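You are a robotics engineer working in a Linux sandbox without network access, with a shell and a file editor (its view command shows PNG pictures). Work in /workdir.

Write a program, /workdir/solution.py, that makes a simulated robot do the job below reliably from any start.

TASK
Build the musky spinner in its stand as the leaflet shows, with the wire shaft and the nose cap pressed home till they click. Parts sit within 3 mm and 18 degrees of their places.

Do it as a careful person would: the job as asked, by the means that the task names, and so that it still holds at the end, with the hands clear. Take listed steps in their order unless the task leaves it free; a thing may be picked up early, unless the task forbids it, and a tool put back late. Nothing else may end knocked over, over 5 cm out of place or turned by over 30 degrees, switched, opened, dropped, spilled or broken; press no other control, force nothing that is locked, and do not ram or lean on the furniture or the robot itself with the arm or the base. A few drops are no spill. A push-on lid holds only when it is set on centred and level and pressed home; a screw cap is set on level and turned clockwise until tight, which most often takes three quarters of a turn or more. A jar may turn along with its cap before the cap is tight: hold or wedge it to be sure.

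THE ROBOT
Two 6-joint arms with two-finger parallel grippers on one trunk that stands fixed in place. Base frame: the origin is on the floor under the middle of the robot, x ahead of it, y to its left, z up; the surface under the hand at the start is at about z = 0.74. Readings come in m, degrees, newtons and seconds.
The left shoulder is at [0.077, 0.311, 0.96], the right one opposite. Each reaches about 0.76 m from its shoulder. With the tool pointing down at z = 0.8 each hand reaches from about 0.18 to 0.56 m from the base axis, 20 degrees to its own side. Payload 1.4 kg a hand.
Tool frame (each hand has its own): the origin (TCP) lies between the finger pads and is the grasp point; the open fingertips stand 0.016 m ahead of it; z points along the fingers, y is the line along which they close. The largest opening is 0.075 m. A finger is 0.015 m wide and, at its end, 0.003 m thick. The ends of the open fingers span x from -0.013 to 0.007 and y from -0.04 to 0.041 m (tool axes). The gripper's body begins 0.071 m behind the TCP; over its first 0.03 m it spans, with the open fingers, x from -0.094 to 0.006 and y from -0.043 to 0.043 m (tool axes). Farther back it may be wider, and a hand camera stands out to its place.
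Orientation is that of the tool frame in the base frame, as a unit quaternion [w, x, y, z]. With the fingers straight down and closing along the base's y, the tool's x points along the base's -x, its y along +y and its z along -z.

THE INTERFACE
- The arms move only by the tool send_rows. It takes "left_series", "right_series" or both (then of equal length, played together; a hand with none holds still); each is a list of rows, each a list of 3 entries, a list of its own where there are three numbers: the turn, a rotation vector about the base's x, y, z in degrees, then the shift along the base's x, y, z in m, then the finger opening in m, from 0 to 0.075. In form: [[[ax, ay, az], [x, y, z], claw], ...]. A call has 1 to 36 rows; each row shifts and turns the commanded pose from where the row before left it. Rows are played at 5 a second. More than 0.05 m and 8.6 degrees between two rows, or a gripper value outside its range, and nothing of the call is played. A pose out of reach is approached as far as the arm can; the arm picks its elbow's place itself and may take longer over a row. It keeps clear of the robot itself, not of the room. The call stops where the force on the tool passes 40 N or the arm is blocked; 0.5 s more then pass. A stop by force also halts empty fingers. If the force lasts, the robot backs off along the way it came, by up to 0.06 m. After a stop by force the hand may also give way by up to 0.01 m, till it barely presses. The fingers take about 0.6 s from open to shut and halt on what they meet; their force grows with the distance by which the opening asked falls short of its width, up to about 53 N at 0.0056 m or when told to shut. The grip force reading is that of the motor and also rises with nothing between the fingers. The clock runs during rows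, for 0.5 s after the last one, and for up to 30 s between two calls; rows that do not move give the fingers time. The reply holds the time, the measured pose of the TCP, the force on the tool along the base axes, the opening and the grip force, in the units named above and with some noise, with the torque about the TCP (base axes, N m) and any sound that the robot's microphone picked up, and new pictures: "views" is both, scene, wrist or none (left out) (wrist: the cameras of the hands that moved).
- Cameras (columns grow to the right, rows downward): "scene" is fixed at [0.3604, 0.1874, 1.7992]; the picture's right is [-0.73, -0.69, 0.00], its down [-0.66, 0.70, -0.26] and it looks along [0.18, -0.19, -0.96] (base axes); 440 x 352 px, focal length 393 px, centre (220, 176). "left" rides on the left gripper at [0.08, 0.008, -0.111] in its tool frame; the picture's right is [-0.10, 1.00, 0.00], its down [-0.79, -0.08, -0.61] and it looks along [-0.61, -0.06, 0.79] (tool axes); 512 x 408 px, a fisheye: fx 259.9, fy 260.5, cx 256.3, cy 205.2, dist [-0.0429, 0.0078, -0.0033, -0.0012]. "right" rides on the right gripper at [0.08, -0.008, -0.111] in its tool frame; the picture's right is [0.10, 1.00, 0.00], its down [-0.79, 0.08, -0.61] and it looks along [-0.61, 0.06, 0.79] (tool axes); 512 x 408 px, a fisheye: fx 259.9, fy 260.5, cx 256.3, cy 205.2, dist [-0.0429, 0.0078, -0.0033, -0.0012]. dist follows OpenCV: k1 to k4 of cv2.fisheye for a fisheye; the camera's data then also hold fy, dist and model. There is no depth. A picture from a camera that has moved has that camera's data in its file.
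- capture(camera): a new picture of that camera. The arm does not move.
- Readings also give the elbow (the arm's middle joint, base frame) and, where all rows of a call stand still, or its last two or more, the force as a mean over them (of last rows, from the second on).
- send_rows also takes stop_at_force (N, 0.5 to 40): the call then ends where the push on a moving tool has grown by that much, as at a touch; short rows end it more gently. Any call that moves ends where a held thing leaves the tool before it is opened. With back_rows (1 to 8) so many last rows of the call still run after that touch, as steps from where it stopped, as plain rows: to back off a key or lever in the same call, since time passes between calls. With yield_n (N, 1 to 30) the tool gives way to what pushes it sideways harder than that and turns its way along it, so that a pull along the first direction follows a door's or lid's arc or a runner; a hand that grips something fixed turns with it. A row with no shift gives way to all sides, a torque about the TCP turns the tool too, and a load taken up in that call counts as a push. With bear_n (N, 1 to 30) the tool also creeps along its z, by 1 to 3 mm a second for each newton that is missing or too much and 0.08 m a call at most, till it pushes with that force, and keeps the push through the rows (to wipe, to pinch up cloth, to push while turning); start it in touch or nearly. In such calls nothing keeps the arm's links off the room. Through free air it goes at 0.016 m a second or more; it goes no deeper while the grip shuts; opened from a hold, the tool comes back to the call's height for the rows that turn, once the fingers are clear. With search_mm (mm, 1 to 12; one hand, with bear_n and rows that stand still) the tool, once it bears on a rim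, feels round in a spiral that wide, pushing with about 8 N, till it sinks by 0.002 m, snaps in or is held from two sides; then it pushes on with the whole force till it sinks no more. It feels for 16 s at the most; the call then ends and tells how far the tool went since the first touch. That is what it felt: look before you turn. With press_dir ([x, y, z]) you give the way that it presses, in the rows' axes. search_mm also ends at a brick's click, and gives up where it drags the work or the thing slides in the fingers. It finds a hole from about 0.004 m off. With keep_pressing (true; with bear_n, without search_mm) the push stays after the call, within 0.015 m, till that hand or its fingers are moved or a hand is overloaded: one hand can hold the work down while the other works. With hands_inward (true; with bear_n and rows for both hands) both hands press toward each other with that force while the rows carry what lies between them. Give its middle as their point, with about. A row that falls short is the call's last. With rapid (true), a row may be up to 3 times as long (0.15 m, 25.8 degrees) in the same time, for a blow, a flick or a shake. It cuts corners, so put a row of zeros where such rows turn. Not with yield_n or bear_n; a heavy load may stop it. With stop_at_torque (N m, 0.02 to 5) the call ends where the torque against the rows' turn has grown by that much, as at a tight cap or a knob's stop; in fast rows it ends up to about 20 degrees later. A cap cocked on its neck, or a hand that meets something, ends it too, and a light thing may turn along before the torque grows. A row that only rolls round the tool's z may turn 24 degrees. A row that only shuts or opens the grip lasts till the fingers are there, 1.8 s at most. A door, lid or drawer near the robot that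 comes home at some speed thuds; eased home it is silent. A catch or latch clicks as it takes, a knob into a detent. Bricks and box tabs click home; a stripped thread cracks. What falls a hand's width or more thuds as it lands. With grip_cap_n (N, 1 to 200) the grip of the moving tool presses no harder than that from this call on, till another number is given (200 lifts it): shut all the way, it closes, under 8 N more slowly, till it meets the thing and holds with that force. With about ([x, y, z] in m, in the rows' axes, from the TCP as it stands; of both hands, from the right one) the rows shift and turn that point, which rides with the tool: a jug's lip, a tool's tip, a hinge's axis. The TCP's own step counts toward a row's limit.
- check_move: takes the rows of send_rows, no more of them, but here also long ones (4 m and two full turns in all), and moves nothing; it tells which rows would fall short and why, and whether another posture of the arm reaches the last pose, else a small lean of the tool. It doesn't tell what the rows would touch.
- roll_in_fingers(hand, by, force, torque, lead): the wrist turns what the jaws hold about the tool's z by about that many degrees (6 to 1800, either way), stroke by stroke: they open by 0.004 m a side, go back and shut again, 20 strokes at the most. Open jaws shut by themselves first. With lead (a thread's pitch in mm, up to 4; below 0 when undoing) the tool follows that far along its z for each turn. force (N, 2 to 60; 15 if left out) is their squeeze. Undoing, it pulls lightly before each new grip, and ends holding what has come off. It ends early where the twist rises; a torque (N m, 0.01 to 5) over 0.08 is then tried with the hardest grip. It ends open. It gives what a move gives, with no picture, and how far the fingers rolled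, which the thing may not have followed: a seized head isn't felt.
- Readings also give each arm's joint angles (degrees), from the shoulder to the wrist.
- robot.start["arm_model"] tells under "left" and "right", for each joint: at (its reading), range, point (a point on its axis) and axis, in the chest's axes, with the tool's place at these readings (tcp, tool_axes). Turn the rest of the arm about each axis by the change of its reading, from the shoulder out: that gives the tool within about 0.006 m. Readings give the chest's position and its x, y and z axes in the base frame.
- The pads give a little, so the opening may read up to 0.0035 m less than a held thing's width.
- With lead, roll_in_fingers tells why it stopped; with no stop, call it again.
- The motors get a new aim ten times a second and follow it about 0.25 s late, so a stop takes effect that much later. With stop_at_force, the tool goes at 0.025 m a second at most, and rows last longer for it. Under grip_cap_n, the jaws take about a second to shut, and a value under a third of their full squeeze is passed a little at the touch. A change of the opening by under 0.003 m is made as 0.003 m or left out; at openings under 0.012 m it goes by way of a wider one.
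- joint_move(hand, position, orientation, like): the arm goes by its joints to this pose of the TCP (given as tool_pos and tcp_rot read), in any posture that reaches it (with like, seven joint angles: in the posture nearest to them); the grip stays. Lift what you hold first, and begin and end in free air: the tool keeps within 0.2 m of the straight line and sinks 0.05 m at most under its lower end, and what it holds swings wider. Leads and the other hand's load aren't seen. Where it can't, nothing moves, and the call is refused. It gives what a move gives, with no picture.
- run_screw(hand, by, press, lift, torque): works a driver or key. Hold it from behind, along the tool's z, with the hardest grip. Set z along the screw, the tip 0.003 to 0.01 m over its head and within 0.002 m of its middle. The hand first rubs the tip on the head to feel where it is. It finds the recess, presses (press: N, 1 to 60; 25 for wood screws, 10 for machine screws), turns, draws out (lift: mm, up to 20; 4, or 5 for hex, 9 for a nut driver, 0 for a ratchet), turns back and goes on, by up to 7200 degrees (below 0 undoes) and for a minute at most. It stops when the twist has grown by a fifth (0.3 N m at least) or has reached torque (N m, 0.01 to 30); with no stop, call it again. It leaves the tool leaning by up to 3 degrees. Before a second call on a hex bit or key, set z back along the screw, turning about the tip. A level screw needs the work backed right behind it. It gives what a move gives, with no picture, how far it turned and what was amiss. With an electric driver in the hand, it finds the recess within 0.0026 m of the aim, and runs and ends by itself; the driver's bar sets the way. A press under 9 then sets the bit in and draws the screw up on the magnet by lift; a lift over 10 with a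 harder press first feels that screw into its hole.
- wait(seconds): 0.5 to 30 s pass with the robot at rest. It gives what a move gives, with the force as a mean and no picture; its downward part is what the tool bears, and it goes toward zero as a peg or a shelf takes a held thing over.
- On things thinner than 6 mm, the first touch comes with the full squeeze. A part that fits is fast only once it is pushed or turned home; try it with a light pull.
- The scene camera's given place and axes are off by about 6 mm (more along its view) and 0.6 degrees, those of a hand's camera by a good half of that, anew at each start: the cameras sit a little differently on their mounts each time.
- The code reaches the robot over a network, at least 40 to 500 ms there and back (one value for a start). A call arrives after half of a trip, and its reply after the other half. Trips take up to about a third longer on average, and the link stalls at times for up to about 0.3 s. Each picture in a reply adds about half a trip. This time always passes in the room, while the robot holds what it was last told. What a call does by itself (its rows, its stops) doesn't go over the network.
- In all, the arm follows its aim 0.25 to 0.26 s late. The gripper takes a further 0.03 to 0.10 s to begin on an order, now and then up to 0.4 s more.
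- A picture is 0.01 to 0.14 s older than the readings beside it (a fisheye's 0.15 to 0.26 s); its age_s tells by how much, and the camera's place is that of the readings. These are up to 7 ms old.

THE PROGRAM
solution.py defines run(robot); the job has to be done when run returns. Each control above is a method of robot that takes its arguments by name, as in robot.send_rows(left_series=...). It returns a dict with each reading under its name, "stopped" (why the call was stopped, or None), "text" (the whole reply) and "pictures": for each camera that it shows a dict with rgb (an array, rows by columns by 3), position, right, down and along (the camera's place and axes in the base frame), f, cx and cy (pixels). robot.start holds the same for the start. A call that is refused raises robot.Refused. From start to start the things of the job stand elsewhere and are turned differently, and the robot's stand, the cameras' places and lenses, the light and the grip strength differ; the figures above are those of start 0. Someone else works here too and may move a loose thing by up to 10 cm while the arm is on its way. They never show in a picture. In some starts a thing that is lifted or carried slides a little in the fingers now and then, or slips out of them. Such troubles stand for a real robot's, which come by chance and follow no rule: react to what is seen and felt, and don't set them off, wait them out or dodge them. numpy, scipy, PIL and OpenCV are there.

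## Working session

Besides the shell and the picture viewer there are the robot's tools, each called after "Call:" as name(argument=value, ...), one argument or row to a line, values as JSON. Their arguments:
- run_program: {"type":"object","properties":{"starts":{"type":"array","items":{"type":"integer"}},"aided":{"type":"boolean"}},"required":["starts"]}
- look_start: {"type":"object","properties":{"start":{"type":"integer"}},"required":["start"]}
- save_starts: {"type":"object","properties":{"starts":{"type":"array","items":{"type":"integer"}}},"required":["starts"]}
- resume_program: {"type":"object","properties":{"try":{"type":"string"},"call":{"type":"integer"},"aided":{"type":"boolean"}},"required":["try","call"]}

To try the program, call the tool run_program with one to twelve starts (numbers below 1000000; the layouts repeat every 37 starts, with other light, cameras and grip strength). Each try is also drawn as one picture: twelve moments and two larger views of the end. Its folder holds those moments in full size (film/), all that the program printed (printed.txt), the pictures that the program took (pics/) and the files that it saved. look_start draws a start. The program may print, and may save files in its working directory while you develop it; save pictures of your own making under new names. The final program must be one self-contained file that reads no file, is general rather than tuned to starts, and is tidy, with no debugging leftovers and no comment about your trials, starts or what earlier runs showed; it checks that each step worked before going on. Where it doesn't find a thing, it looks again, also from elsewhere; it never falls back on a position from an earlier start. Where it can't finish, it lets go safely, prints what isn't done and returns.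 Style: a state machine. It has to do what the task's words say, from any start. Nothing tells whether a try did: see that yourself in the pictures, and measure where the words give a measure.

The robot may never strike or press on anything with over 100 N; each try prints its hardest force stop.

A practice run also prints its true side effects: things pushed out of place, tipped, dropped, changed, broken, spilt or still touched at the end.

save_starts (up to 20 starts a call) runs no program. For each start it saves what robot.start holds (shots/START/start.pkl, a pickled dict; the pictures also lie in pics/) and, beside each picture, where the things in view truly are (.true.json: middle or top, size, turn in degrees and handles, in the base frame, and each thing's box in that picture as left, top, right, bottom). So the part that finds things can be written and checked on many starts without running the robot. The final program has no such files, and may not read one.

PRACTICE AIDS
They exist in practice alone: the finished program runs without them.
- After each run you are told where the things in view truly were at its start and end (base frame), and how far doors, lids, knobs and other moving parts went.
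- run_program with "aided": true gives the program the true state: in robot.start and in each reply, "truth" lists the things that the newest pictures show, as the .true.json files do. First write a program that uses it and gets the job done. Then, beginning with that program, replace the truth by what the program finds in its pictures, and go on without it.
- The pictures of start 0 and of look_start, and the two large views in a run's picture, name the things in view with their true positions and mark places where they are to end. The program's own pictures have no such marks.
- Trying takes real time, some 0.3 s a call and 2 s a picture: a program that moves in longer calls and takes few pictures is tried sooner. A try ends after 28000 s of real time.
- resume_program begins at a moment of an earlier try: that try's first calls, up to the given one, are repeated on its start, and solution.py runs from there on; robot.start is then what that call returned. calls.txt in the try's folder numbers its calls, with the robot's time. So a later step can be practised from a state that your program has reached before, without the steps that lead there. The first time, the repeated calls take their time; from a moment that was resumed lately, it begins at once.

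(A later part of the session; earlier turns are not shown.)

```bash
cd /workdir && cat src/e_bench.py
```

```text
# ---------------------------------------------------------------- what is where

# Places to look at, mirrored for the right hand, and from how many sides.
ON_BOARD = ((-0.09, 0.19, 1), (0.09, 0.22, 2), (0.11, 0.03, 2), (-0.07, 0.03, 1))
OFF_BOARD = ((-0.2, 0.08, 2), (-0.17, 0.26, 1), (0.0, 0.3, 2), (0.19, 0.25, 2), (0.2, 0.08, 2))
# A part is taken as found where this share of its outline lies on edges.
SURE = 0.48
# Tilts, and spins about the bore, of a spoon that leans on something or lies on the face of a blade.
LEANING = ((20, 0), (45, 0), (70, 0), (90, 0), (130, 0), (20, 90), (118, 90))


def coloured(view, colour):
    """Which pixels have that colour; None for the greys, which only their outlines tell from the ground."""
    r, g, b = cv2.split(view.image + 6)
    tests = {'red': lambda: (r > 2 * g) & (r > 1.8 * b) & (g < 1.45 * b) & (r > 40),
             'green': lambda: (g > 1.3 * r) & (g > 1.5 * b) & (g > 35),
             'purple': lambda: (b > 1.5 * g) & (r > 1.15 * g) & (b > 35),
             'orange': lambda: (r > 1.55 * g) & (g > 1.45 * b) & (r > 40),
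             'brass': lambda: (r > 1.05 * g) & (r < 1.55 * g) & (g > 1.7 * b) & (r > 40)}
    return tests[colour]() if colour in tests else None


def colour_spots(view):
    """Directions, in the camera's frame, of the red, green and purple spots of a picture."""
    spots = {}
    for colour in ('red', 'green', 'purple'):
        _, _, stats, centres = cv2.connectedComponentsWithStats(coloured(view, colour).astype(np.uint8))
        spots[colour] = np.vstack([view.directions(centres[1:][stats[1:, 4] >= 8]), [0, 0, -1]])
    return spots


def spot_misses(view, camera):
    """For each coloured part of the kit: how far the nearest spot of its colour is from where it should show."""
    misses = []
    for design in (GREEN, FIRST_RED, SECOND_RED, BULLET, SHAFT):
        away = view.spots[design.pieces[0].colour] - unit(apply(inverse(camera), design.seat + UP * design.height / 2))
        misses.append(away[np.argmin((away * away).sum(1))])
    return np.array(misses)


def resting(design, place, R):
    """The pose of a part that rests, turned like that, with the middle of its coloured portion over a place."""
    middle = R @ design.mark.mean(0) * [1, 1, 0]
    return pose(np.append(place[:2], float(ground(place)) - (design.points @ R[2]).min()) - middle, R)


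def middle_of(design, T):
    return apply(T, design.mark.mean(0))


def skin_of(pieces, T):
    return apply(T, np.vstack([piece.skin for piece in pieces]))


class Bench:
    """The two hands and all that they know of the things on the table."""

    def __init__(self, robot):
        self.robot = robot
        self.hands = [Hand(robot, 'left'), Hand(robot, 'right')]
        self.things = {d: Body(d.pieces, pose(d.seat)) for d in LEAFLET if d.seat is not None}
        self.pegs = Body(PEGS, pose())
        self.missing = dict.fromkeys([STAND, SKIRT, LARGE_SPOON, SMALL_SPOON])
        self.views = []

    def other(self, hand):
        return self.hands[hand is self.hands[0]]

    def place(self, design, T):
        """Notes where a thing is; the stand stays upright and keeps what is built on it."""
        if design is STAND:
            T = pose([*T[:2, 3], float(ground(T[:3, 3]))])
        self.things[design] = Body(self.things[design].pieces if design in self.things else design.pieces, T)
        self.missing.pop(design, None)

    def lose(self, design, near):
        """Notes that a thing has to be looked for, and where to begin."""
        self.missing[design] = np.array([near[0], near[1], 0.01])
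        if design is not STAND:
            self.things.pop(design, None)

    def scenery(self, *without):
        """The known things as bodies that stay where they are in a fit; only those on their pegs count in it."""
        return [self.pegs] + [Body(b.pieces, b.T, weight=self.seated(d)) for d, b in self.things.items()
                              if d not in without]

    def seated(self, design):
        return design.seat is not None and np.linalg.norm(self.things[design].p - design.seat) < 2 * MM

    def obstacles(self, *without):
        return np.vstack([skin_of(b.pieces, b.T) for b in self.scenery(*without)])

    def room(self, hand, opening=None, without=(), alone=False, careful=False, cargo=True, extra=()):
        """careful: keep above all loose things, as some of them have not been found yet."""
        points = np.vstack([self.obstacles(*without), *extra])
        if not alone:
            other = self.other(hand)
            points = np.vstack([points, other.cloud()])
            if other.held:
                points = np.vstack([points, skin_of(other.held.pieces, other.T @ other.held.T)])
        load = skin_of(hand.held.pieces, hand.held.T) if hand.held and cargo else None
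        return Room(hand, points, hand.opening if opening is None else opening, load, 0.065 if careful else -1.0)

    def travel(self, hand, goal, opening=None, speed=0.035, **options):
        """Takes a hand to joint angles by a clear way, parking the other one if that is in the way.

        The fingers narrow to the opening before the way, or widen to it after."""
        hand.drift, pause = pose(), []
        if opening is not None and opening < hand.claw:
            hand.claw, pause = opening, [hand.q]
        for attempt in range(3):
            room = self.room(hand, hand.claw or hand.opening, careful=bool(self.missing))
            way = room.route(goal, thorough=attempt > 0) if room.of_arm(goal) > 2 * MM else None
            if way:
                with contextlib.suppress(NoWay):
                    return hand.follow(pause + way, speed, opening=opening, **options)
            self.park(self.other(hand))
            pause = []
        raise NoWay(f'no clear way for the {hand.name} hand')

    def park(self, hand):
        goal, hand.drift = np.radians([-12, -5, 100, 50, 90, 0]), pose()
        if np.abs(hand.q - goal).max() > 5 * DEG:
            way = self.room(hand).route(goal, thorough=True)
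            if way is None:
                raise NoWay(f'no clear way to park the {hand.name} hand')
            hand.follow(way, 0.04)

    # -- finding the board and the errors of the arms

    def first_look(self):
        """Pictures from poses that are high and near enough to be safe before anything is known."""
        self.views = []

        def go(hand, x, y, z, heading, pitch, roll, **options):
            s = hand.side
            q = hand.chain.solve(pose([x, 0.05 + s * y, z], tool_axes(s * heading * DEG, pitch * DEG, s * roll * DEG)))
            return hand.follow([q], 0.04, hold=2, **options)

        for hand in self.hands:
            for pitch in (65, 78, 50):
                go(hand, 0.37, 0.3 - 0.05 * hand.side, 1.05, 0, pitch, 0)
                if hand.find_mount():
                    break
            else:
                raise Trouble(f'the {hand.name} camera does not show the fingers clearly')
        for hand in self.hands:
            for spot in ((.34, .26, .93, -40, 28, 18), (.29, .2, 1.0, -15, 3, 0), (.37, .07, .93, -12, 22, -22),
                         (.28, .03, .95, -40, 10, 0), (.35, .16, .99, 15, 12, 22), (.36, .22, .92, -5, 15, -20)):
                self.views.append(hand.view(go(hand, *spot, picture=True)))
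            go(hand, 0.27, 0.38, 1.02, 0, 20, 0)

    def find_board(self):
        """Places the board, and with it both arms, by the kit's coloured parts."""
        for view in self.views:
            view.spots = colour_spots(view)

        def support(shift):
            misses = np.vstack([spot_misses(v, shifted(v.T, -shift)) for v in self.views])
            return np.exp(-0.5 * (misses ** 2).sum(1) / 0.07 ** 2).sum()

        origin = max(grid(0.24, 0.03) + [0.48, 0.05, 0.749], key=support)
        for hand in self.hands:
            hand.frame, hand.errors = pose(-origin), Hand.USUAL.copy()
            views = [v for v in self.views if v.hand is hand]

            def misses(errors):
                return np.vstack([spot_misses(v, hand.tool_at(v.q, v.play, errors) @ hand.mount) for v in views])

            for width in (0.09, 0.05, 0.025, 0.012):
                weight = 3 / width / (1 + (misses(hand.errors) ** 2).sum(1, keepdims=True) / width ** 2)
                hand.calibrate(lambda errors: (misses(errors) * weight).ravel(), 2)
            if (np.linalg.norm(misses(hand.errors), axis=1) < 0.015).sum() < 2 * len(views):
                raise Trouble('the kit is not in sight')

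    def landmarks(self, eye, *without):
        return self.scenery(*without) + [Body(board_edges(eye), pose(), weight=0.3)]

    def register(self, view, shift=0.7 * MM, turn=0.15 * DEG, reaches=(3, 2, 1.5), loose=(), without=()):
        """Corrects a view's pose by the known things in it; loose bodies are fitted along with it."""
        hand = view.hand
        view.tool = hand.tool_at(view.q, view.play)
        view.T = view.tool @ hand.mount
        view.own[0].T = view.tool
        known = self.landmarks(view.p, *without)
        if hand.shortfall(view.q) > 2 * MM:
            joints = hand.bones(view.q)[0]
            offsets = np.outer(np.arange(-2 * MM, 1.3 * hand.shortfall(view.q), MM), unit(joints[2] - joints[0]))
            view.T = shifted(view.T, -offsets[sweep([view], [b for b in known if b.weight], offsets).argmax()])
            view.own[0].T = view.T @ inverse(hand.mount)
        view.loosen([shift] * 3 + [turn] * 3)
        fit([view], known + list(loose), reaches)
        view.own[0].T = view.T @ inverse(hand.mount)
        view.matched = sum(b.seen[0, 1] for b in known[:-1])
        view.covariance = view.basis @ np.linalg.inv(view.information) @ view.basis.T
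        view.loosen([0] * 6)
        return view

    def refine_arms(self, reaches):
        """Fits the arms' errors to the outlines of the kit in all pictures so far."""
        for hand in self.hands:
            views = [self.register(v, 4 * MM, 1 * DEG, reaches) for v in self.views if v.hand is hand]
            views = [v for v in views if v.matched > 40]
            if len(views) < 4:
                raise Trouble('the kit does not show clearly')
            floor = np.diag([0.4 * MM] * 3 + [0.07 * DEG] * 3) ** 2
            roots = [np.linalg.cholesky(np.linalg.inv(4 * v.covariance + floor)).T for v in views]
            hand.calibrate(lambda errors: np.concatenate([
                root @ difference(hand.tool_at(v.q, v.play, errors) @ hand.mount, v.T)
                for v, root in zip(views, roots)]))
        for view in self.views:
            self.register(view)

    # -- looking

    def vantages(self, point, hands, seen_from=(), distances=(0.2, 0.26, 0.34), elevations=(50, 35, 65), dip=20,
                 without=()):
        """Hands and their joint angles for a clear view of a point, from a side not yet used; the best first.

        dip: how far under the camera's axis the point is to show."""
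        options = []
        for hand, turn, (i, distance), (j, elevation) in itertools.product(
                hands, range(-90, 91, 15), enumerate(distances), enumerate(elevations)):
            heading = hand.bearing(point) + turn * DEG
            sight = yawed(heading) @ [math.cos(elevation * DEG), 0, -math.sin(elevation * DEG)]
            apart = [angle_between(sight, s) / DEG for s in seen_from]
            sameness = max([0] + [max(60 - a, 2 * (a - 75)) for a in apart])
            options.append((abs(turn) / 60 + 0.6 * i + 0.3 * j + sameness / 12 + 4 * hand.span(point), len(options),
                            hand, heading, sight, distance, elevation))
        rooms = {hand: self.room(hand, WIDE, alone=True, careful=bool(self.missing)) for hand in hands}
        solids = self.obstacles(*without) - point
        for _, _, hand, heading, sight, distance, elevation in sorted(options):
            along = -solids @ sight
            if ((along > 0.02) & (np.linalg.norm(solids + along[:, None] * sight, axis=1) < 0.008)).sum() > 3:
                continue
            R = tool_axes(heading, (53 + dip - elevation) * DEG)
            q = hand.solve(pose(point - distance * sight - R @ hand.mount[:3, 3], R))
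            if q is not None and q[2] > 32 * DEG and rooms[hand].of_arm(q) > 0.015:
                yield hand, q

    def look_at(self, point, count=2, hands=None, **options):
        """Registered views of a point from different sides."""
        views, hands = [], hands or [hand for hand in self.hands if not hand.held]
        for _ in range(count):
            vantages = self.vantages(point, hands, [unit(point - v.p) for v in views], **options)
            for hand, q in itertools.islice(vantages, 0, 9, 3):
                with contextlib.suppress(NoWay):
                    view = hand.view(self.travel(hand, q, WIDE, picture=True))
                    views.append(self.register(view, without=options.get('without', ())))
                    break
        return views

    def scan(self, spots):
        """Views of these places of both halves of the table, so many of each."""
        views = []
        for side, (x, y, count) in itertools.product(self.hands, spots):
            views += self.look_at(np.array([x, y * side.side, 0.01]), count, None if side.held else [side],
                                  distances=(0.24, 0.3, 0.38))
        return views

    # -- finding a part

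    def evidence(self, design, view):
        """Per pixel: how much it looks like the part, and whether it shows anything but known things."""
        like = coloured(view, design.colour)
        free = np.ones(view.image.shape[:2], np.uint8)
        for body in self.scenery(design) + view.own:
            for piece in body.pieces:
                o = Outline(view, body, piece, 5.0)
                if len(o.X):
                    corners = np.round(o.polygon).astype(np.int32)
                    cv2.polylines(free, [corners], False, 0, 8)
                    if piece.kind == 'solid':
                        cv2.fillPoly(free, [corners], 0)
        if like is None:
            smooth = cv2.GaussianBlur(view.image, (0, 0), 0.6)
            slope = np.linalg.norm(np.dstack([cv2.Sobel(smooth, -1, i, 1 - i, scale=0.25) for i in (0, 1)]), axis=2)
            like = np.clip(slope / (view.grain + 0.035 * smooth.mean(2)) - 0.8, 0, 1)
            for corners in (RIM, RIM + UP * TABLE):
                cv2.polylines(free, [view.trace(corners)], True, 0, 6)
            cv2.polylines(free, [view.trace(LABEL)], True, 0, 6)
            cv2.fillPoly(free, [view.trace(LABEL)], 0)
            free *= cv2.fillPoly(np.zeros_like(free), [view.trace(FIELD)], 1)
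        return np.dstack([like * free, free]).astype(np.float32)

    def likely_places(self, design, views, count):
        """Places where the views agree that there is something like the part."""
        step = 3 * MM
        X = np.stack(np.meshgrid(np.arange(-0.18, 0.23, step), np.arange(-0.3, 0.295, step), [0.0], indexing='ij'),
                     -1)[:, :, 0]
        size = np.ptp(design.mark, axis=0)
        heights = [0.03, 0.05] if design is STAND else np.array([0.3, 0.7]) * size.min()
        total = np.zeros(X.shape[:2] + (len(heights), 2))
        for view in views:
            image = self.evidence(design, view)
            for k, height in enumerate(heights):
                X[..., 2] = ground(X) + height
                uv = view.project(X)
                nearness = np.minimum(1, 0.25 / np.linalg.norm(X - view.p, axis=2)) ** 2
                total[:, :, k] += view.sample(uv, image) * (view.inside(uv, 8) * nearness)[..., None]
        score = ((total[..., 0] / (total[..., 1] + 0.1 * len(views))) ** 2).sum(2)
        score = cv2.GaussianBlur(score, (0, 0), size.max() / 5 / step)
        places = []
        for _ in range(count):
            places.append(X.reshape(-1, 3)[score.argmax()].copy())
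            score[np.linalg.norm((X - places[-1])[..., :2], axis=2) < 0.03] = -1
        return places

    def loosened(self, design, T, shift=3 * MM, turn=6 * DEG):
        """A body for a part at about T, free in the ways in which it can differ from that."""
        pieces = self.things[design].pieces if design in self.things else design.pieces
        if not design.bladed and T[2, 2] > 0.99:
            return Body(pieces, T, [shift, shift, shift / 4, turn / 6, turn / 6, 0])
        return Body(pieces, T, [shift] * 3 + [turn, turn, turn * design.bladed], T[:3, :3])

    def best_views(self, views, point, count):
        """The views that show a point best, from different sides."""
        def worth(view):
            ray = unit(apply(inverse(view.T), [point]))
            hidden = any(np.isfinite(o.meets(ray)[0]) for o in view.own_outlines())
            return (view.inside(view.project(point), 12) and not hidden) / np.linalg.norm(point - view.p)

        worths, chosen = {v: worth(v) for v in views}, []
        while len(chosen) < count and worths and max(worths.values()) > 0:
            chosen.append(max(worths, key=worths.get))
            for v in worths:
                worths[v] *= min(1, angle_between(point - v.p, point - chosen[-1].p) / (40 * DEG))
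            del worths[chosen[-1]]
        return chosen

    def identify(self, design, views, place, odd=False):
        """The part's best fit round a place, and how well it matches. odd: it may be a spoon that leans any way."""
        views = self.best_views(views, place, 4)
        others = [Body([p for p in b.pieces if np.linalg.norm(apply(b.T, p.points.mean(0)) - place) < 0.15],
                       b.T, weight=0) for b in self.scenery(design)]
        offsets, guesses = grid(0.024, 0.002), []
        if design.seat is not None and np.linalg.norm((design.seat - place)[:2]) < 0.025:
            guesses.append((1.0, pose(design.seat)))
        for tilt, spin in LEANING if odd else [(tilt, 0) for tilt in design.rests]:
            step = 3 if design is SHAFT else 12
            for yaw in range(0, 360, step) if tilt else range(0, 180, step) if design.bladed else [0]:
                T = resting(design, place, yawed(yaw * DEG) @ rot([tilt * DEG, 0, 0]) @ yawed(spin * DEG))
                score = sweep(views[:3], [Body(design.pieces, T)], offsets, others)
                guesses.append((score.max(), shifted(T, offsets[score.argmax()])))
        best = (0.0, None)
        for _, T in sorted(guesses, key=first)[-6 if odd else -3:]:
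            body = self.loosened(design, T, 4 * MM, 8 * DEG)
            fit(views, [body] + others, (5, 4, 3))
            fit([copy.copy(v).loosen([0.5 * MM] * 3 + [0.1 * DEG] * 3) for v in views], [body] + others, (3, 2, 1.5))
            best = max(best, (match(body), body), key=first)
        return best

    def search(self, design, views, places=None):
        """The part's best fit, anywhere on or beside the board if no places are given, and how well it matches."""
        best = (0.0, None)
        for place in places or self.likely_places(design, views, 5):
            best = max(best, self.identify(design, views, place), key=first)
            if best[0] > 0.65:
                return best
        if design.bladed and best[0] > 0.2:
            best = max(best, self.identify(design, views, middle_of(design, best[1].T), odd=True), key=first)
        return best

    def locate(self, design):
        """Looks for a missing thing: round its last place, then all over the board, then beside it."""
        if self.missing[design] is not None:
            self.views += self.look_at(self.missing[design], distances=(0.3, 0.26, 0.36), without=[design])
        for spots in ((), ON_BOARD, OFF_BOARD):
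            self.views += self.scan(spots)
            quality, body = self.search(design, self.views)
            if 0.25 < quality < 0.7:
                self.views += self.look_at(middle_of(design, body.T), without=[design])
                quality, body = self.search(design, self.views)
            if quality > SURE:
                return self.place(design, body.T)
        self.views = []
        raise Trouble(f'the {design.name} is nowhere to be seen')

    def measure(self, design):
        """Places a loose thing exactly, by two close views."""
        T = self.things[design].T
        views = self.look_at(middle_of(design, T), distances=(0.17, 0.21, 0.26, 0.34), without=[design])
        body = self.loosened(design, T, 2 * MM, 5 * DEG)
        others = [Body(b.pieces, b.T, weight=0) for b in self.scenery(design)]
        fit(views, [body] + others, (5, 3))
        fit([copy.copy(v).loosen([0.4 * MM] * 3 + [0.08 * DEG] * 3) for v in views], [body] + others, (3, 2, 1.5))
        if match(body) < 0.65:
            body = max((match(body), body), self.search(design, views, [middle_of(design, T)]), key=first)[1]
        if match(body) < SURE:
            self.lose(design, T[:3, 3])
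            raise Trouble(f'the {design.name} is not where it was')
        self.place(design, body.T)
```

```bash
cd /workdir && cat src/f_plan.py
```

```text
# ---------------------------------------------------------------- how to hold a part and where to put it

STANDOFF, LIFT, EASE = 30 * MM, 36 * MM, 4 * MM
TANG = 18.5 * MM
TIP = STAND.height + WIRE_LENGTH


def seat_height(design):
    """The height of a part's foot over the stand's foot, once it is built in."""
    if design is NOSE:
        return TIP - 10.5 * MM
    return STAND.height + sum(d.height for d in LEAFLET[:LEAFLET.index(design)])


def entry_height(design):
    """The height of a part's foot when it begins to enter."""
    return STAND.height + TANG if design is SHAFT else TIP


def hover_height(design):
    """The height of a part's foot at which all of it is well above what it goes onto."""
    return (STAND.height if design is SHAFT else TIP) - design.points[:, 2].min() + 16 * MM


def release_height(design, held):
    """How far down a part can be carried before the wire's tip comes near the palm."""
    seat = seat_height(design) + (0 if design in PRESSED else 2.5 * MM)
    along = np.arange(0, TIP - seat, 2 * MM)
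    near = PALM.distance(apply(held, along[:, None] * UP)) < 6 * MM
    return TIP - along[near.argmax()] if near.any() and design is not SHAFT else seat


class Grasp:
    """A way for one hand to take a part: the tool's axes R, and the point of the part that the pads meet.

    normal: that of the blade, if one is pinched. held: the part's pose in the tool's frame once it is gripped."""

    def __init__(self, hand, R, part, point, width, normal=None):
        self.hand, self.point, self.width, self.normal = hand, point, width, normal
        self.opening = width + (13 if normal is None else 17) * MM
        T = pose(apply(part, point) - R @ PAD, R)
        tips = apply(T, [(x, y * (self.opening / 2 + 0.002), 0.0137) for x in (-0.0045, 0.007) for y in (-1, 1)])
        self.short = max(0, (ground(tips) + 0.8 * MM - tips[:, 2]).max() / -R[2, 2])
        self.T = backed(T, self.short)
        self.approach = inverse(part) @ self.T
        self.held = self.closed(inverse(self.approach))
        self.q = self.cost = None

    def closed(self, held):
        """Where the closing fingers take a part that lies like this between them."""
        point, R = apply(held, self.point), np.eye(3)
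        if self.normal is not None:
            normal = held[:3, :3] @ self.normal
            R = turn_onto(normal * np.sign(normal[1]), [0, 1, 0])
        return pose(point * [1, 0, 1], R) @ pose(-point) @ held


def body_grasps(hand, design, part, rolls):
    """Grasps across a part's bore, each with a cost."""
    for azimuth, (rank, lean), roll in itertools.product(range(0, 360, 10), enumerate(design.leans), rolls):
        R = part[:3, :3] @ tool_axes(azimuth * DEG, lean * DEG, roll * DEG)
        if R[2, 2] < -0.42 and abs(R[2, 1]) < 0.4:
            cost = 3 * abs(R[2, 1]) + (0.25 * rank if part[2, 2] > 0.7 else abs(lean - 85) / 30)
            yield cost, Grasp(hand, R, part, UP * design.pinch_height, design.width)


def blade_grasps(hand, design, part):
    """Grasps of the blades of a lying spoon, which stand on edge, each with a cost."""
    for blade in design.pieces[1:]:
        middle = blade.points.mean(0)
        along, _, normal = np.linalg.svd(blade.points - middle)[2]
        heading = yaw_of(part[:3, :3] @ along)
        for shift, turn, pitch, roll in itertools.product((0, -0.007, 0.007), (0, -18, 18, 180, 162, 198),
                                                          (0, 15, 28, 38, 46, 52, 58), (0, -15, 15, -30, 30, 180)):
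            R = tool_axes(heading + turn * DEG, pitch * DEG, roll * DEG)
            askew = math.acos(min(1, abs(R[:, 1] @ part[:3, :3] @ normal))) / DEG
            if askew < 38 and (roll < 180 or pitch < 40):
                yield (1 + (askew / 15) ** 2 + abs(shift) / 0.01 + pitch / 60,
                       Grasp(hand, R, part, middle + shift * along + 2 * MM * part[2, :3], 1.5 * MM, normal))


class Planner:
    """Chooses grasps and places that the arms can reach without touching anything."""

    def __init__(self, bench):
        self.bench = bench
        self.spoon_yaw, self.used = None, []

    def grasps(self, design, part, suits=None):
        """Clear grasps of a part at that pose, the best first.

        suits gives a further cost for building the part in, or None; without it any grasp will do."""
        options = []
        for hand in self.bench.hands:
            if hand.span(part[:3, 3]) < 0.78:
                options += body_grasps(hand, design, part, (0,) if suits else (0, 180))
                if not suits and design.bladed and part[2, 2] < 0.7:
                    options += blade_grasps(hand, design, part)
        queue = [(cost, k, grasp) for k, (cost, grasp) in enumerate(options)
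                 if grasp.short < 2.6 * MM and grasp.hand.span(apply(grasp.T, [-0.044, 0, -0.167])) < 0.63]
        heapq.heapify(queue)
        itself = [skin_of(self.bench.things[design].pieces, part)]
        room = functools.cache(lambda hand, opening: self.bench.room(hand, opening, [design], alone=True, extra=itself))
        while queue:
            cost, k, grasp = heapq.heappop(queue)
            if grasp.cost is not None:
                yield grasp
                continue
            reached = grasp.q is not None
            further = (suits(grasp) if suits else 0) if reached else self.reach(grasp, room(grasp.hand, grasp.opening))
            if further is not None:
                grasp.cost = cost + further if reached else None
                heapq.heappush(queue, (cost + further, k, grasp))

    @staticmethod
    def reach(grasp, room):
        """Sets the joint angles just short of a grasp; gives a cost for posture and narrow gaps, or None."""
        hand, q = grasp.hand, grasp.hand.solve(grasp.T)
        if q is None or min(room.of_tool(backed(grasp.T, s), EASE) for s in (0.008, 0.018)) < 4.5 * MM:
            return None
        ready = hand.solve(backed(grasp.T, STANDOFF), q)
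        if ready is None or hand.solve(shifted(grasp.T, LIFT * UP), q) is None:
            return None
        gaps = np.array([room.of_arm(q, EASE), room.of_arm(ready)]) / MM
        if gaps[0] < 4.5 or gaps[1] < 8:
            return None
        grasp.q = ready
        return hand.chain.strain(q) + 0.5 * q[1] ** 2 + np.maximum(0, [9, 16] - gaps) @ [0.25, 0.12]

    # -- at the stand

    def yaws(self, design):
        """The turns about the wire that suit a part, each with a cost: the spoons hang in line, left to right."""
        if design is LARGE_SPOON:
            return [((side + off) * DEG, abs(off) / 20) for side in (90, -90) for off in (0, -6, 6, -12, 12)]
        if design is SMALL_SPOON:
            along = math.pi / 2 if self.spoon_yaw is None else self.spoon_yaw
            return [(along + side + off * DEG, abs(off) / 4) for side in (0, math.pi) for off in (0, -5, 5)]
        return [(a * DEG, 0) for a in range(0, 360, 10)]

    def turn_at_stand(self, design, hand, held):
        """The least cost of building a held part in, and its turn about the wire then; None if it cannot be done."""
        place, lowest = self.bench.things[STAND].p, release_height(design, held)
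        options = []
        for yaw, extra in self.yaws(design):
            poses = [pose(place + UP * z, yawed(yaw)) @ inverse(held) for z in (hover_height(design), lowest)]
            swerve = abs(wrap(yaw_of(poses[0][:3, 2] + poses[0][:3, 0]) - hand.bearing(place)))
            if swerve < 80 * DEG:
                options.append((extra + swerve ** 2, yaw, poses))
        room = self.bench.room(hand, design.width + 13 * MM, [design, STAND], alone=True, cargo=False,
                               extra=[STAND.pieces[1].skin + place])
        turns = []
        for cost, yaw, poses in sorted(options, key=first):
            if turns and (design not in PRESSED or cost > min(turns)[0] - 0.5):
                break
            postures = [hand.solve(T) for T in poses]
            if all(q is not None for q in postures) and room.of_arm(postures[1]) > 8 * MM:
                cost += max(hand.chain.strain(q) for q in postures) + (lowest - seat_height(design)) / 0.1
                turns.append((cost + (0.25 * (32 - hand.strength(postures[1])) if design in PRESSED else 0), yaw))
        return min(turns, default=None)

    def building_grasp(self, design, part):
        """The best grasp with which a part at that pose can be built in, or None."""
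        def suits(grasp):
            turn = self.turn_at_stand(design, grasp.hand, grasp.held)
            return turn and turn[0]

        return next(self.grasps(design, part, suits), None)

    def post(self, watcher, point, facing, elevations, swept):
        """Joint angles from which a hand sees a point closely while the other one works there, or None.

        facing: the heading of the working hand. swept: the points that it passes through."""
        room = self.bench.room(watcher, WIDE, alone=True, extra=swept)
        options = []
        for turn, distance, (rank, elevation), aside in itertools.product(
                range(45, 140, 10), (0.19, 0.215, 0.25, 0.3), enumerate(elevations), (0, -20, 20)):
            cost = abs(turn - 103) / 20 + distance / 0.03 + 0.4 * rank + abs(aside) / 40
            options.append((cost, facing - watcher.side * turn * DEG, distance, elevation * DEG, aside * DEG))
        fingers = gripper(WIDE)
        for _, heading, distance, elevation, aside in sorted(options):
            sight = yawed(heading) @ [math.cos(elevation), 0, -math.sin(elevation)]
            R = tool_axes(heading + aside, (68 if aside else 50) * DEG - elevation)
            T = pose(point - distance * sight - R @ watcher.mount[:3, 3], R)
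            rays = unit(apply(inverse(T), point + np.outer([-0.01, 0.01, 0.03], UP)) - watcher.mount[:3, 3])
            if all(np.isinf(f.meets(watcher.mount[:3, 3], rays)).all() for f in fingers) and room.of_tool(T) > 0.014:
                q = watcher.solve(T)
                if q is not None and room.of_arm(q) > 0.014:
                    return q
        return None

    # -- setting things elsewhere

    def awkwardness(self, places):
        """How far places of the stand lie outside the range in which both arms work well."""
        spans = np.array([hand.span(places) for hand in self.bench.hands])
        return np.maximum(spans - 0.5, 0.4 - spans).max(0)

    def clearance(self, places, *without):
        """The level distance from places to the nearest thing."""
        return cKDTree(self.bench.obstacles(*without)[:, :2]).query(np.asarray(places)[..., :2])[0]

    def stand_place(self):
        """Where the stand should be, preferring places that are free of loose parts."""
        places = np.array([(x, y, 0) for x in range(-112, 100, 8) for y in range(-56, 57, 8)]) * MM
        places = places[self.clearance(places, STAND, SKIRT, LARGE_SPOON, SMALL_SPOON) > 0.066]
        cost = (self.awkwardness(places) + 0.025 * (self.clearance(places, STAND) < 0.07)
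                + 0.05 * np.linalg.norm(places - self.bench.things[STAND].p, axis=1))
        return places[cost.argmin()]

    def free_places(self, design, near, hands, reserved=None):
        """Roomy places on the board within easy reach, the best first; those tried before count less."""
        places = np.array([(x, y, 0) for x in range(-135, 136, 15) for y in range(-240, 241, 15)]) * MM
        gaps = self.clearance(places, design)
        if reserved is not None:
            gaps = np.minimum(gaps, np.linalg.norm(places - reserved, axis=1) - 0.06)
        spans = np.min([np.abs(hand.span(places) - 0.42) for hand in hands], 0)
        cost = spans / 0.1 + np.linalg.norm(places - near, axis=1) / 0.5 - np.minimum(gaps, 0.07) / 0.02
        cost += sum(np.linalg.norm(places - place, axis=1) < 0.035 for d, place in self.used if d is design)
        cost[gaps < 0.038] = np.inf
        chosen = []
        while len(chosen) < 6 and np.isfinite(cost.min()):
            chosen.append(places[cost.argmin()])
            cost[np.linalg.norm(places - chosen[-1], axis=1) < 0.04] = np.inf
        return chosen

    def can_set_down(self, design, grasp, T):
        postures = [grasp.hand.solve(T)]
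        if postures[0] is None:
            return False
        postures += [grasp.hand.solve(P, postures[0]) for P in (backed(T, STANDOFF), shifted(T, LIFT * UP))]
        room = self.bench.room(grasp.hand, grasp.opening, [design], alone=True, cargo=False)
        return all(q is not None and room.of_arm(q, EASE) > 4.5 * MM for q in postures)

    def shift(self, design, places, build=False):
        """A grasp of a thing, and the tool's pose that sets it down at one of the places.

        build: it is to lie there so that it can be taken and built in."""
        part = self.bench.things[design].T
        grasps = list(itertools.islice(self.grasps(design, part), 16))
        tilt = min(design.rests, key=lambda a: abs(a * DEG - angle_between(part[:3, 2], UP)))
        level = max((yawed(yaw * DEG) @ rot([tilt * DEG, 0, 0]) @ yawed(spin * DEG) for yaw in range(0, 360, 5)
                     for spin in range(0, 360, 180 if design.bladed else 5)), key=lambda R: np.sum(R * part[:3, :3]))
        targets = []
        for (rank, place), turn in itertools.product(enumerate(places), range(-180, 180, 20)):
            target = resting(design, place, yawed(turn * DEG) @ level)
            outward = min(self.bench.hands, key=lambda hand: hand.span(place)).bearing(place)
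            askew = abs(wrap(yaw_of(target[:3, 2]) - outward)) if tilt else 0
            targets.append((askew + 0.3 * rank + abs(turn) / 200, len(targets), target))
        plans = []
        for _, _, target in sorted(targets):
            grasp = next((g for g in grasps if self.can_set_down(design, g, target @ inverse(g.held))), None)
            if grasp:
                then = self.building_grasp(design, target) if build else grasp
                plans.append((then.cost if then else 99, len(plans), grasp, target))
                if not build or min(plans)[0] < 1.5 + 0.25 * len(plans) or len(plans) == 24:
                    break
        if plans:
            _, _, grasp, target = min(plans)
            self.used.append((design, middle_of(design, target)))
            return grasp, target @ inverse(grasp.held)
        if not grasps or design is STAND:
            raise Trouble(f'the {design.name} cannot be taken')
        return grasps[0], self.drop_off(design, grasps[0], grasps[0].held)

    def drop_off(self, design, grasp, held):
        """The tool's pose that lets a part go just over a free place, however it sits in the fingers."""
        hand = grasp.hand
        points = np.vstack([hand.hull(grasp.opening), apply(held, design.points)])
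        for place, pitch, turn in itertools.product(self.free_places(design, grasp.T[:3, 3], [hand]),
                                                    (40, 20, 0), (0, 40, -40)):
            R = tool_axes(hand.bearing(place) + turn * DEG, pitch * DEG)
            T = pose(place - R @ PAD * [1, 1, 0] + UP * (5 * MM - (points @ R[2]).min()), R)
            if self.can_set_down(design, grasp, T):
                return T
        raise Trouble(f'there is no room to put the {design.name} down')
```

```bash
cd /workdir && cat src/g_job.py
```

```text
# ---------------------------------------------------------------- the job

PROBES = np.array([0, 1.8, -1.8, 3.6, -3.6]) * MM
PATIENCE = 8


class Job:
    """The state machine. Each state does one step, checks it and returns the next state.

    survey, find, arrange, then for each part: choose, fetch, offer, align, thread, lower, (press,) release, check;
    then inspect and finish. A thing that stands badly goes from fetch to set_down. Any trouble leads to recover."""

    def __init__(self, robot):
        self.bench = Bench(robot)
        self.planner = Planner(self.bench)
        self.surveyed, self.built, self.setbacks, self.faults = False, [], [], []
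        self.part = self.hand = self.grasp = self.target = None
        self.yaw, self.bias, self.probes, self.offers = 0.0, np.zeros(3), 0, 0

    def run(self):
        state = self.survey
        while state:
            state = self.advance(state)

    def advance(self, state):
        try:
            return state()
        except Trouble as trouble:
            print(f'{state.__name__}: {trouble}')
            self.setbacks.append(trouble)
            if state in (self.give_up, self.finish):
                return self.finish if state == self.give_up else self.report
            return self.recover if len(self.setbacks) < PATIENCE else self.give_up

    @property
    def stand(self):
        return self.bench.things[STAND]

    # -- getting ready

    def survey(self):
        bench = self.bench
        bench.first_look()
        bench.find_board()
        bench.refine_arms((6, 4, 3, 2, 1.5))
        bench.refine_arms((3, 2, 1.5))
        bench.views += bench.scan(ON_BOARD)
        bench.refine_arms((3, 2, 1.5))
        self.surveyed = True
        return self.find

    def find(self):
        for design in list(self.bench.missing):
            self.bench.locate(design)
        self.bench.views = []
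        return self.arrange

    def arrange(self):
        """Brings the stand to where both hands work well, and a spoon that could topple out of reach nearer."""
        bench, planner = self.bench, self.planner
        spoon = bench.things.get(LARGE_SPOON)
        place = planner.stand_place()
        if planner.awkwardness(self.stand.p) < max(0.03, planner.awkwardness(place) + 0.012):
            place = self.stand.p
        if spoon and spoon.T[2, 2] > 0.7 and min(hand.span(spoon.p) for hand in bench.hands) > 0.6:
            return self.make_way(LARGE_SPOON, place)
        if np.linalg.norm(place - self.stand.p) == 0:
            if not self.built:
                bench.measure(STAND)
            return self.choose
        for design, body in bench.things.items():
            gap = np.linalg.norm((skin_of(body.pieces, body.T) - place)[:, :2], axis=1).min()
            if design is not STAND and gap < 0.066:
                return self.make_way(design, place)
        bench.measure(STAND)
        self.part = STAND
        self.grasp, self.target = planner.shift(STAND, [place])
        return self.fetch

    def make_way(self, design, reserved):
        """Plans to set a loose part at a place that is easy to reach and clear of a reserved one."""
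        self.bench.measure(design)
        places = self.planner.free_places(design, self.bench.things[design].p, self.bench.hands, reserved)
        self.part = design
        self.grasp, self.target = self.planner.shift(design, places)
        return self.fetch

    # -- taking a part

    def choose(self):
        bench, planner = self.bench, self.planner
        if len(self.built) == len(LEAFLET):
            return self.inspect
        self.part = design = LEAFLET[len(self.built)]
        if not bench.seated(design):
            bench.measure(design)
        self.grasp, self.target = planner.building_grasp(design, bench.things[design].T), None
        if self.grasp is None:
            places = planner.free_places(design, bench.things[design].p, bench.hands)
            self.grasp, self.target = planner.shift(design, places, build=True)
        return self.fetch

    def fetch(self):
        bench, design, grasp = self.bench, self.part, self.grasp
        self.hand = hand = grasp.hand
        self.offers = 0
        view = hand.view(bench.travel(hand, grasp.q, grasp.opening, picture=True))
        part = bench.loosened(design, bench.things[design].T, 0.7 * MM, 1.5 * DEG)
        bench.register(view, 1 * MM, 0.2 * DEG, (6, 4, 3, 2, 1.5), [part], [design])
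        if match(part) < 0.4:
            bench.lose(design, part.p)
            raise Trouble(f'the {design.name} is not where it was')
        hand.drift = view.T @ inverse(hand.T @ hand.mount)
        goal = part.T @ grasp.approach
        hand.settle(backed(goal, 16 * MM), 2 * MM)
        hand.glide(backed(goal, 7 * MM), 0.003)
        hand.settle(goal)
        hand.held = Body(part.pieces, grasp.closed(inverse(hand.T) @ part.T))
        del bench.things[design]
        hand.grip(0, 20)
        hand.grip(0)
        if not self.holding():
            raise Trouble(f'the {design.name} is not between the fingers')
        start = hand.T
        hand.bear(design.weight)
        hand.glide(shifted(start, 10 * MM * UP), 0.002)
        self.fit_held([hand.view(hand.glide(shifted(start, LIFT * UP), 0.004, picture=True))], [])
        return self.offer if self.target is None else self.set_down

    def holding(self):
        hand = self.hand
        return hand.claw == 0 and max(0.8 * MM, self.grasp.width - 5 * MM) < hand.opening < self.grasp.width + 5 * MM

    def fit_held(self, views, others):
        """Fits the held part, which may have slid between the pads or turned about them.

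        The first view is the hand's own, which cannot judge depth. From the side, the fingers hide all of a bead,
        and too much of the other small parts to judge their tilt."""
        hand, design, pieces = self.hand, self.part, self.hand.held.pieces
        views = views[:1] if design.tiny else views
        sight, across = unit((PAD - hand.mount[:3, 3]) * [1, 0, 1]), np.array([0.0, 1.0, 0.0])
        axes = hand.T[:3, :3] @ np.column_stack([sight, across, cross(sight, across)])
        others = [Body(b.pieces, b.T, weight=0) for b in others]
        turn = 0.1 * DEG if design.small else 1 * DEG if self.grasp.normal is None else 3 * DEG

        def fitted(T):
            body = Body(pieces, T, [0.7 * MM * (len(views) > 1), 0.3 * MM, 1 * MM, turn, 2 * turn, turn], axes)
            fit(views, [body] + others, (4, 2.5, 2, 1.5))
            return body

        part = fitted(hand.T @ hand.held.T)
        if min(match(part, k) for k in range(len(views))) < 0.6:
            T, pads, steps = part.prior, hand.pads, np.arange(-7, 8)
            moves = [(axes[:, 2] * MM, 0 * UP), (0 * UP, axes[:, 1] * 3 * DEG * (not design.small)),
                     (axes[:, 0] * MM * (len(views) > 1), 0 * UP)]
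            for shift, swing in 2 * [move for move in moves if np.any(move)]:
                poses = [pose(pads + k * shift, rot(k * swing)) @ pose(-pads) @ T for k in steps]
                scores = [sum(support(v, Body(pieces, P), others) for v in views) for P in poses]
                T = poses[np.argmax(scores * (1 - 0.002 * steps ** 2))]
            slid = fitted(T)
            part = slid if match(slid) > match(part) + 0.12 else part
        self.seen = part
        if match(part) < (0.4 if self.target is None else 0.2):
            raise Trouble(f'the {design.name} does not show in the fingers')
        hand.held.T = inverse(hand.T) @ part.T

    def set_down(self):
        bench, hand, design = self.bench, self.hand, self.part
        above = hand.solve(shifted(self.target, LIFT * UP))
        bench.travel(hand, above, speed=0.015, hold=2)
        hand.settle(shifted(self.target, 10 * MM * UP), 3 * MM)
        hand.glide(shifted(self.target, -1 * MM * UP), 0.002, free=False, hold=2)
        hand.bear(0.0)
        self.let_go(hand.T @ hand.held.T)
        hand.glide(backed(hand.T, STANDOFF), 0.004)
        return self.arrange

    def let_go(self, T):
        """Opens the fingers, and notes that what they held is at T."""
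        hand = self.hand
        self.bench.things[self.part] = hand.held
        self.bench.place(self.part, T)
        hand.held, hand.burden = None, 0.0
        hand.grip(self.grasp.opening)

    # -- building it in

    def tool_for(self, height):
        """The tool's pose that puts the held part on the stand's axis with its foot at that height."""
        return self.stand.T @ pose(UP * height + self.bias, yawed(self.yaw)) @ inverse(self.hand.held.T)

    def offset(self):
        """How far the held part's leading end is aside from its way, the height of its foot, and its tilt."""
        T = inverse(self.stand.T) @ self.hand.T @ self.hand.held.T
        lead = apply(T, -UP * TANG * (self.part is SHAFT)) - self.bias
        return math.hypot(*lead[:2]), T[2, 3], angle_between(T[:3, 2], UP)

    def offer(self):
        """One hand brings the part over the stand while the other goes to watch it from the side."""
        bench, hand, design = self.bench, self.hand, self.part
        watcher = bench.other(hand)
        self.bias, self.probes, self.offers, hand.clicked = np.zeros(3), 0, self.offers + 1, False
        turn = self.planner.turn_at_stand(design, hand, hand.held.T)
        if turn is None:
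            raise Trouble(f'the {design.name} cannot be brought to the stand')
        self.yaw = turn[1]
        above, below = (hand.solve(self.tool_for(z)) for z in (hover_height(design), release_height(design, hand.held.T)))
        top, elevations = (STAND.height, (20, 30, 40)) if design is SHAFT else (TIP, (-8, 2, 12))
        T = hand.tool_at(above)
        post = self.planner.post(watcher, self.stand.p + UP * top, yaw_of(T[:3, 2] + T[:3, 0]),
                                 np.roll(elevations, 1 - self.offers),
                                 [hand.cloud(q) for q in np.linspace(above, below, 4)])
        if post is None:
            raise Trouble('there is no place to watch from')
        bench.travel(watcher, post, WIDE)
        bench.travel(hand, above, speed=0.025, hold=2)
        if np.abs(watcher.q - post).max() > 8 * DEG:
            bench.travel(watcher, post, hold=2)
        return self.align

    def observe(self, reaches, reply=None):
        """Fits the stand and the held part to both cameras' pictures, and corrects both hands' poses by that."""
        hand, watcher = self.hand, self.bench.other(self.hand)
        mine, theirs = hand.view(reply), watcher.view()
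        theirs.loosen([1.2 * MM] * 3 + [0.2 * DEG] * 3)
        fingers, mine.own = Body(gripper(hand.opening), hand.T), []
        stand = Body(self.stand.pieces, self.stand.T, [2 * MM, 2 * MM, 1 * MM, 0.3 * DEG, 0.3 * DEG, 0])
        fit([mine, theirs], [fingers, stand, Body(hand.held.pieces, hand.T @ hand.held.T, weight=0)], reaches)
        self.col = stand
        if min(match(stand, 0), match(stand, 1)) < 0.35:
            raise Trouble('the stand does not show where it should')
        watcher.drift = stand.prior @ inverse(stand.T) @ theirs.T @ inverse(theirs.prior) @ watcher.drift
        self.fit_held([mine, theirs.loosen([0] * 6)], [fingers, stand])
        hand.drift = stand.prior @ inverse(stand.T) @ hand.drift

    def align(self):
        """Comes down in stages, correcting at each."""
        hand, entry = self.hand, entry_height(self.part)
        self.observe((7, 5, 3, 2, 1.5))
        for stage, gap in enumerate((12, 7, 4, 4, 4, 4, 4, 4)):
            self.observe((4, 2.5, 2, 1.5), hand.glide(self.tool_for(entry + gap * MM), 0.003, picture=True))
            aside, _, tilt = self.offset()
            if stage and aside < (0.7 + 0.1 * stage) * MM and tilt < (2 + 0.3 * stage) * DEG:
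                return self.thread
        raise Trouble(f'the {self.part.name} does not line up')

    def thread(self):
        """Sets the part on; where it stays up, it is tried a little nearer and farther."""
        hand, entry = self.hand, entry_height(self.part)
        depth = unit((hand.T[:3, :3] @ (PAD - hand.mount[:3, 3])) * [1, 1, 0])
        hand.glide(self.tool_for(entry - 6 * MM), 0.0015, free=False, hold=2)
        if self.offset()[1] > entry - 3 * MM:
            hand.stir(1.8 * MM)
        if self.offset()[1] < entry - 2.5 * MM and self.is_on(depth):
            return self.lower
        hand.glide(self.tool_for(entry + 12 * MM), 0.002, hold=2)
        self.probes += 1
        if self.probes == len(PROBES):
            raise Trouble(f'the {self.part.name} does not go on')
        self.bias = PROBES[self.probes] * depth
        return self.align

    def is_on(self, depth):
        """Whether the part has gone on and not past: a small one is tugged both ways, the others are seen there."""
        hand, entry = self.hand, entry_height(self.part)
        hand.glide(self.tool_for(entry - 9 * MM), 0.0015, free=False, hold=2)
        if self.offset()[1] > entry - 5 * MM:
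            return False
        if self.part.small:
            ends = [hand.sway(np.outer(steps, depth) * MM) for steps in ((3, 6), (-4, -8, -12), (3, 6))]
            self.tugged = (ends[0] - ends[1]) @ depth
            return (ends[0] - ends[1]) @ depth < 4.6 * MM
        self.observe((6, 4, 2.5, 2, 1.5))
        return self.offset()[0] < 3 * MM

    def lower(self):
        """Carries the part down. A loose part is held lightly, so that it can follow the wire."""
        hand, design = self.hand, self.part
        height, end = self.offset()[1], release_height(design, hand.held.T)
        if design in PRESSED:
            hand.glide(self.tool_for(max(end, height - 5 * MM)), 0.002, free=False, hold=1)
            return self.press
        try:
            for stage in np.linspace(height, end, math.ceil(max(height - end, 1e-4) / 0.025) + 1)[1:]:
                hand.glide(self.tool_for(stage), 0.003, hold=1, grip_cap_n=10)
                if self.offset()[1] > stage + 8 * MM:
                    break
        except Trouble as trouble:
            print(f'The {design.name} is let go early: {trouble}')
        return self.release

    def press(self):
        """Pushes straight down, in strokes that grow till the click is heard."""
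        hand = self.hand
        for force in (8, 12, 16, 20, 24, 28, 28, 32):
            if force > 20:
                self.observe((4, 2.5, 2, 1.5))
            if hand.stroke(self.tool_for(self.offset()[1]), force) < force and not hand.clicked:
                print(f'The {hand.name} arm has no room to push with {force} N.')
            if hand.clicked:
                return self.release
        raise Trouble(f'the {self.part.name} has not clicked')

    def release(self):
        hand = self.hand
        self.let_go(self.stand.T @ pose(UP * seat_height(self.part), yawed(self.yaw)))
        away = -unit((hand.T[:3, 2] + hand.T[:3, 0]) * [1, 1, 0]) + 0.3 * UP
        hand.glide(shifted(hand.T, 0.04 * away), 0.005, hold=2)
        return self.check

    def fit_on_stand(self, views, parts):
        """Fits parts, given with their poses, to views of the stand; tells how each differs, or None if unseen."""
        bodies = [Body(d.pieces, T, [1 * MM, 1 * MM, 2.5 * MM, 1 * DEG, 1 * DEG, 6 * DEG * d.bladed]) for d, T in parts]
        stand = Body(self.stand.pieces if len(parts) == 1 else STAND.pieces, self.stand.T,
                     [1 * MM, 1 * MM, 0.5 * MM, 0.2 * DEG, 0.2 * DEG, 0])
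        fit([view.loosen([0.7 * MM] * 3 + [0.15 * DEG] * 3) for view in views], bodies + [stand], (5, 3, 2, 1.5))
        self.seen = bodies
        return [difference(inverse(stand.T) @ b.T, inverse(stand.prior) @ b.prior) if match(b) > 0.5 else None
                for b in bodies]

    def check(self):
        """Sees that the part sits in its place, and from then on counts it as a piece of the stand."""
        bench, design = self.bench, self.part
        T = bench.things[design].T
        off, = self.fit_on_stand([hand.view() for hand in bench.hands], [(design, T)])
        if off is None:
            views = bench.look_at(middle_of(design, T), elevations=(15, 25, 5), without=[design, STAND])
            off, = self.fit_on_stand(views, [(design, T)])
        if off is None:
            bench.lose(design, T[:3, 3])
            raise Trouble(f'the {design.name} is not on the stand')
        self.off = off
        if design in PRESSED and not self.hand.clicked:
            bench.place(design, shifted(T, off[:3]))
            raise Trouble(f'the {design.name} is not pressed home')
        local = inverse(self.stand.T) @ bench.things.pop(design).T @ pose(R=yawed(off[5]))
        self.stand.pieces = self.stand.pieces + [piece.placed(local) for piece in design.pieces]
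        if design is LARGE_SPOON:
            self.planner.spoon_yaw = yaw_of(local[:3, 0])
        self.built.append((design, local))
        self.setbacks = []
        return self.choose

    # -- ending

    def inspect(self):
        """Looks at the whole spinner once more; the shaft is hidden by now."""
        parts = [(design, self.stand.T @ local) for design, local in self.built]
        views = self.bench.look_at(self.stand.p + 0.17 * UP, distances=(0.24, 0.28, 0.33), elevations=(15, 25, 5),
                                   dip=12, without=[STAND])
        self.offs = self.fit_on_stand(views, parts)
        self.faults = [design for (design, _), off in zip(parts, self.offs)
                       if design is not SHAFT and (off is None or abs(off[2]) > 3 * MM)]
        return self.finish

    def finish(self):
        for hand in self.bench.hands if self.surveyed else []:
            self.bench.park(hand)
        return self.report

    def report(self):
        undone = LEAFLET[len(self.built):]
        if undone:
            print('Not done; still to be built in:', ', '.join(design.name for design in undone))
        elif self.faults:
            print('Built, but not seen in place at the end:', ', '.join(design.name for design in self.faults))
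        else:
            print('The spinner is built.')

    # -- when something goes wrong

    def over_stand(self):
        return self.part is not STAND and np.linalg.norm((self.hand.pads - self.stand.p)[:2]) < 0.02

    def recover(self):
        """Gets the working hand clear, and picks the step to go on from."""
        bench, hand = self.bench, self.hand
        if not self.surveyed:
            return self.survey
        if hand is None or hand.held is None:
            return self.find
        hand.play_rows([], hold=2)
        if not self.holding():
            if self.over_stand():
                return self.release
            hand.bear(0.0)
            self.let_go(hand.T @ hand.held.T)
            bench.lose(self.part, hand.pads)
            if hand.pads[2] < 0.07:
                hand.glide(backed(hand.T, STANDOFF), 0.004)
            return self.find
        if self.over_stand():
            rise = hover_height(self.part) + 0.01 - self.offset()[1]
            hand.glide(shifted(hand.T, UP * max(rise, 1 * MM)), 0.003)
        if self.target is not None:
            return self.set_down
        if 0 < self.offers < 3 - self.part.tiny and STAND not in bench.missing:
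            bench.measure(STAND)
            return self.offer
        self.target = self.planner.drop_off(self.part, self.grasp, hand.held.T)
        return self.set_down

    def give_up(self):
        """Leaves what is in the hand on the wire if it is there, else on the board."""
        hand = self.hand
        if hand and hand.held:
            if self.over_stand() and self.offset()[1] < entry_height(self.part) - 4 * MM:
                self.release()
            else:
                self.target = self.target if self.part is STAND else self.planner.drop_off(self.part, self.grasp, hand.held.T)
                self.set_down()
        return self.finish


def run(robot):
    Job(robot).run()
```

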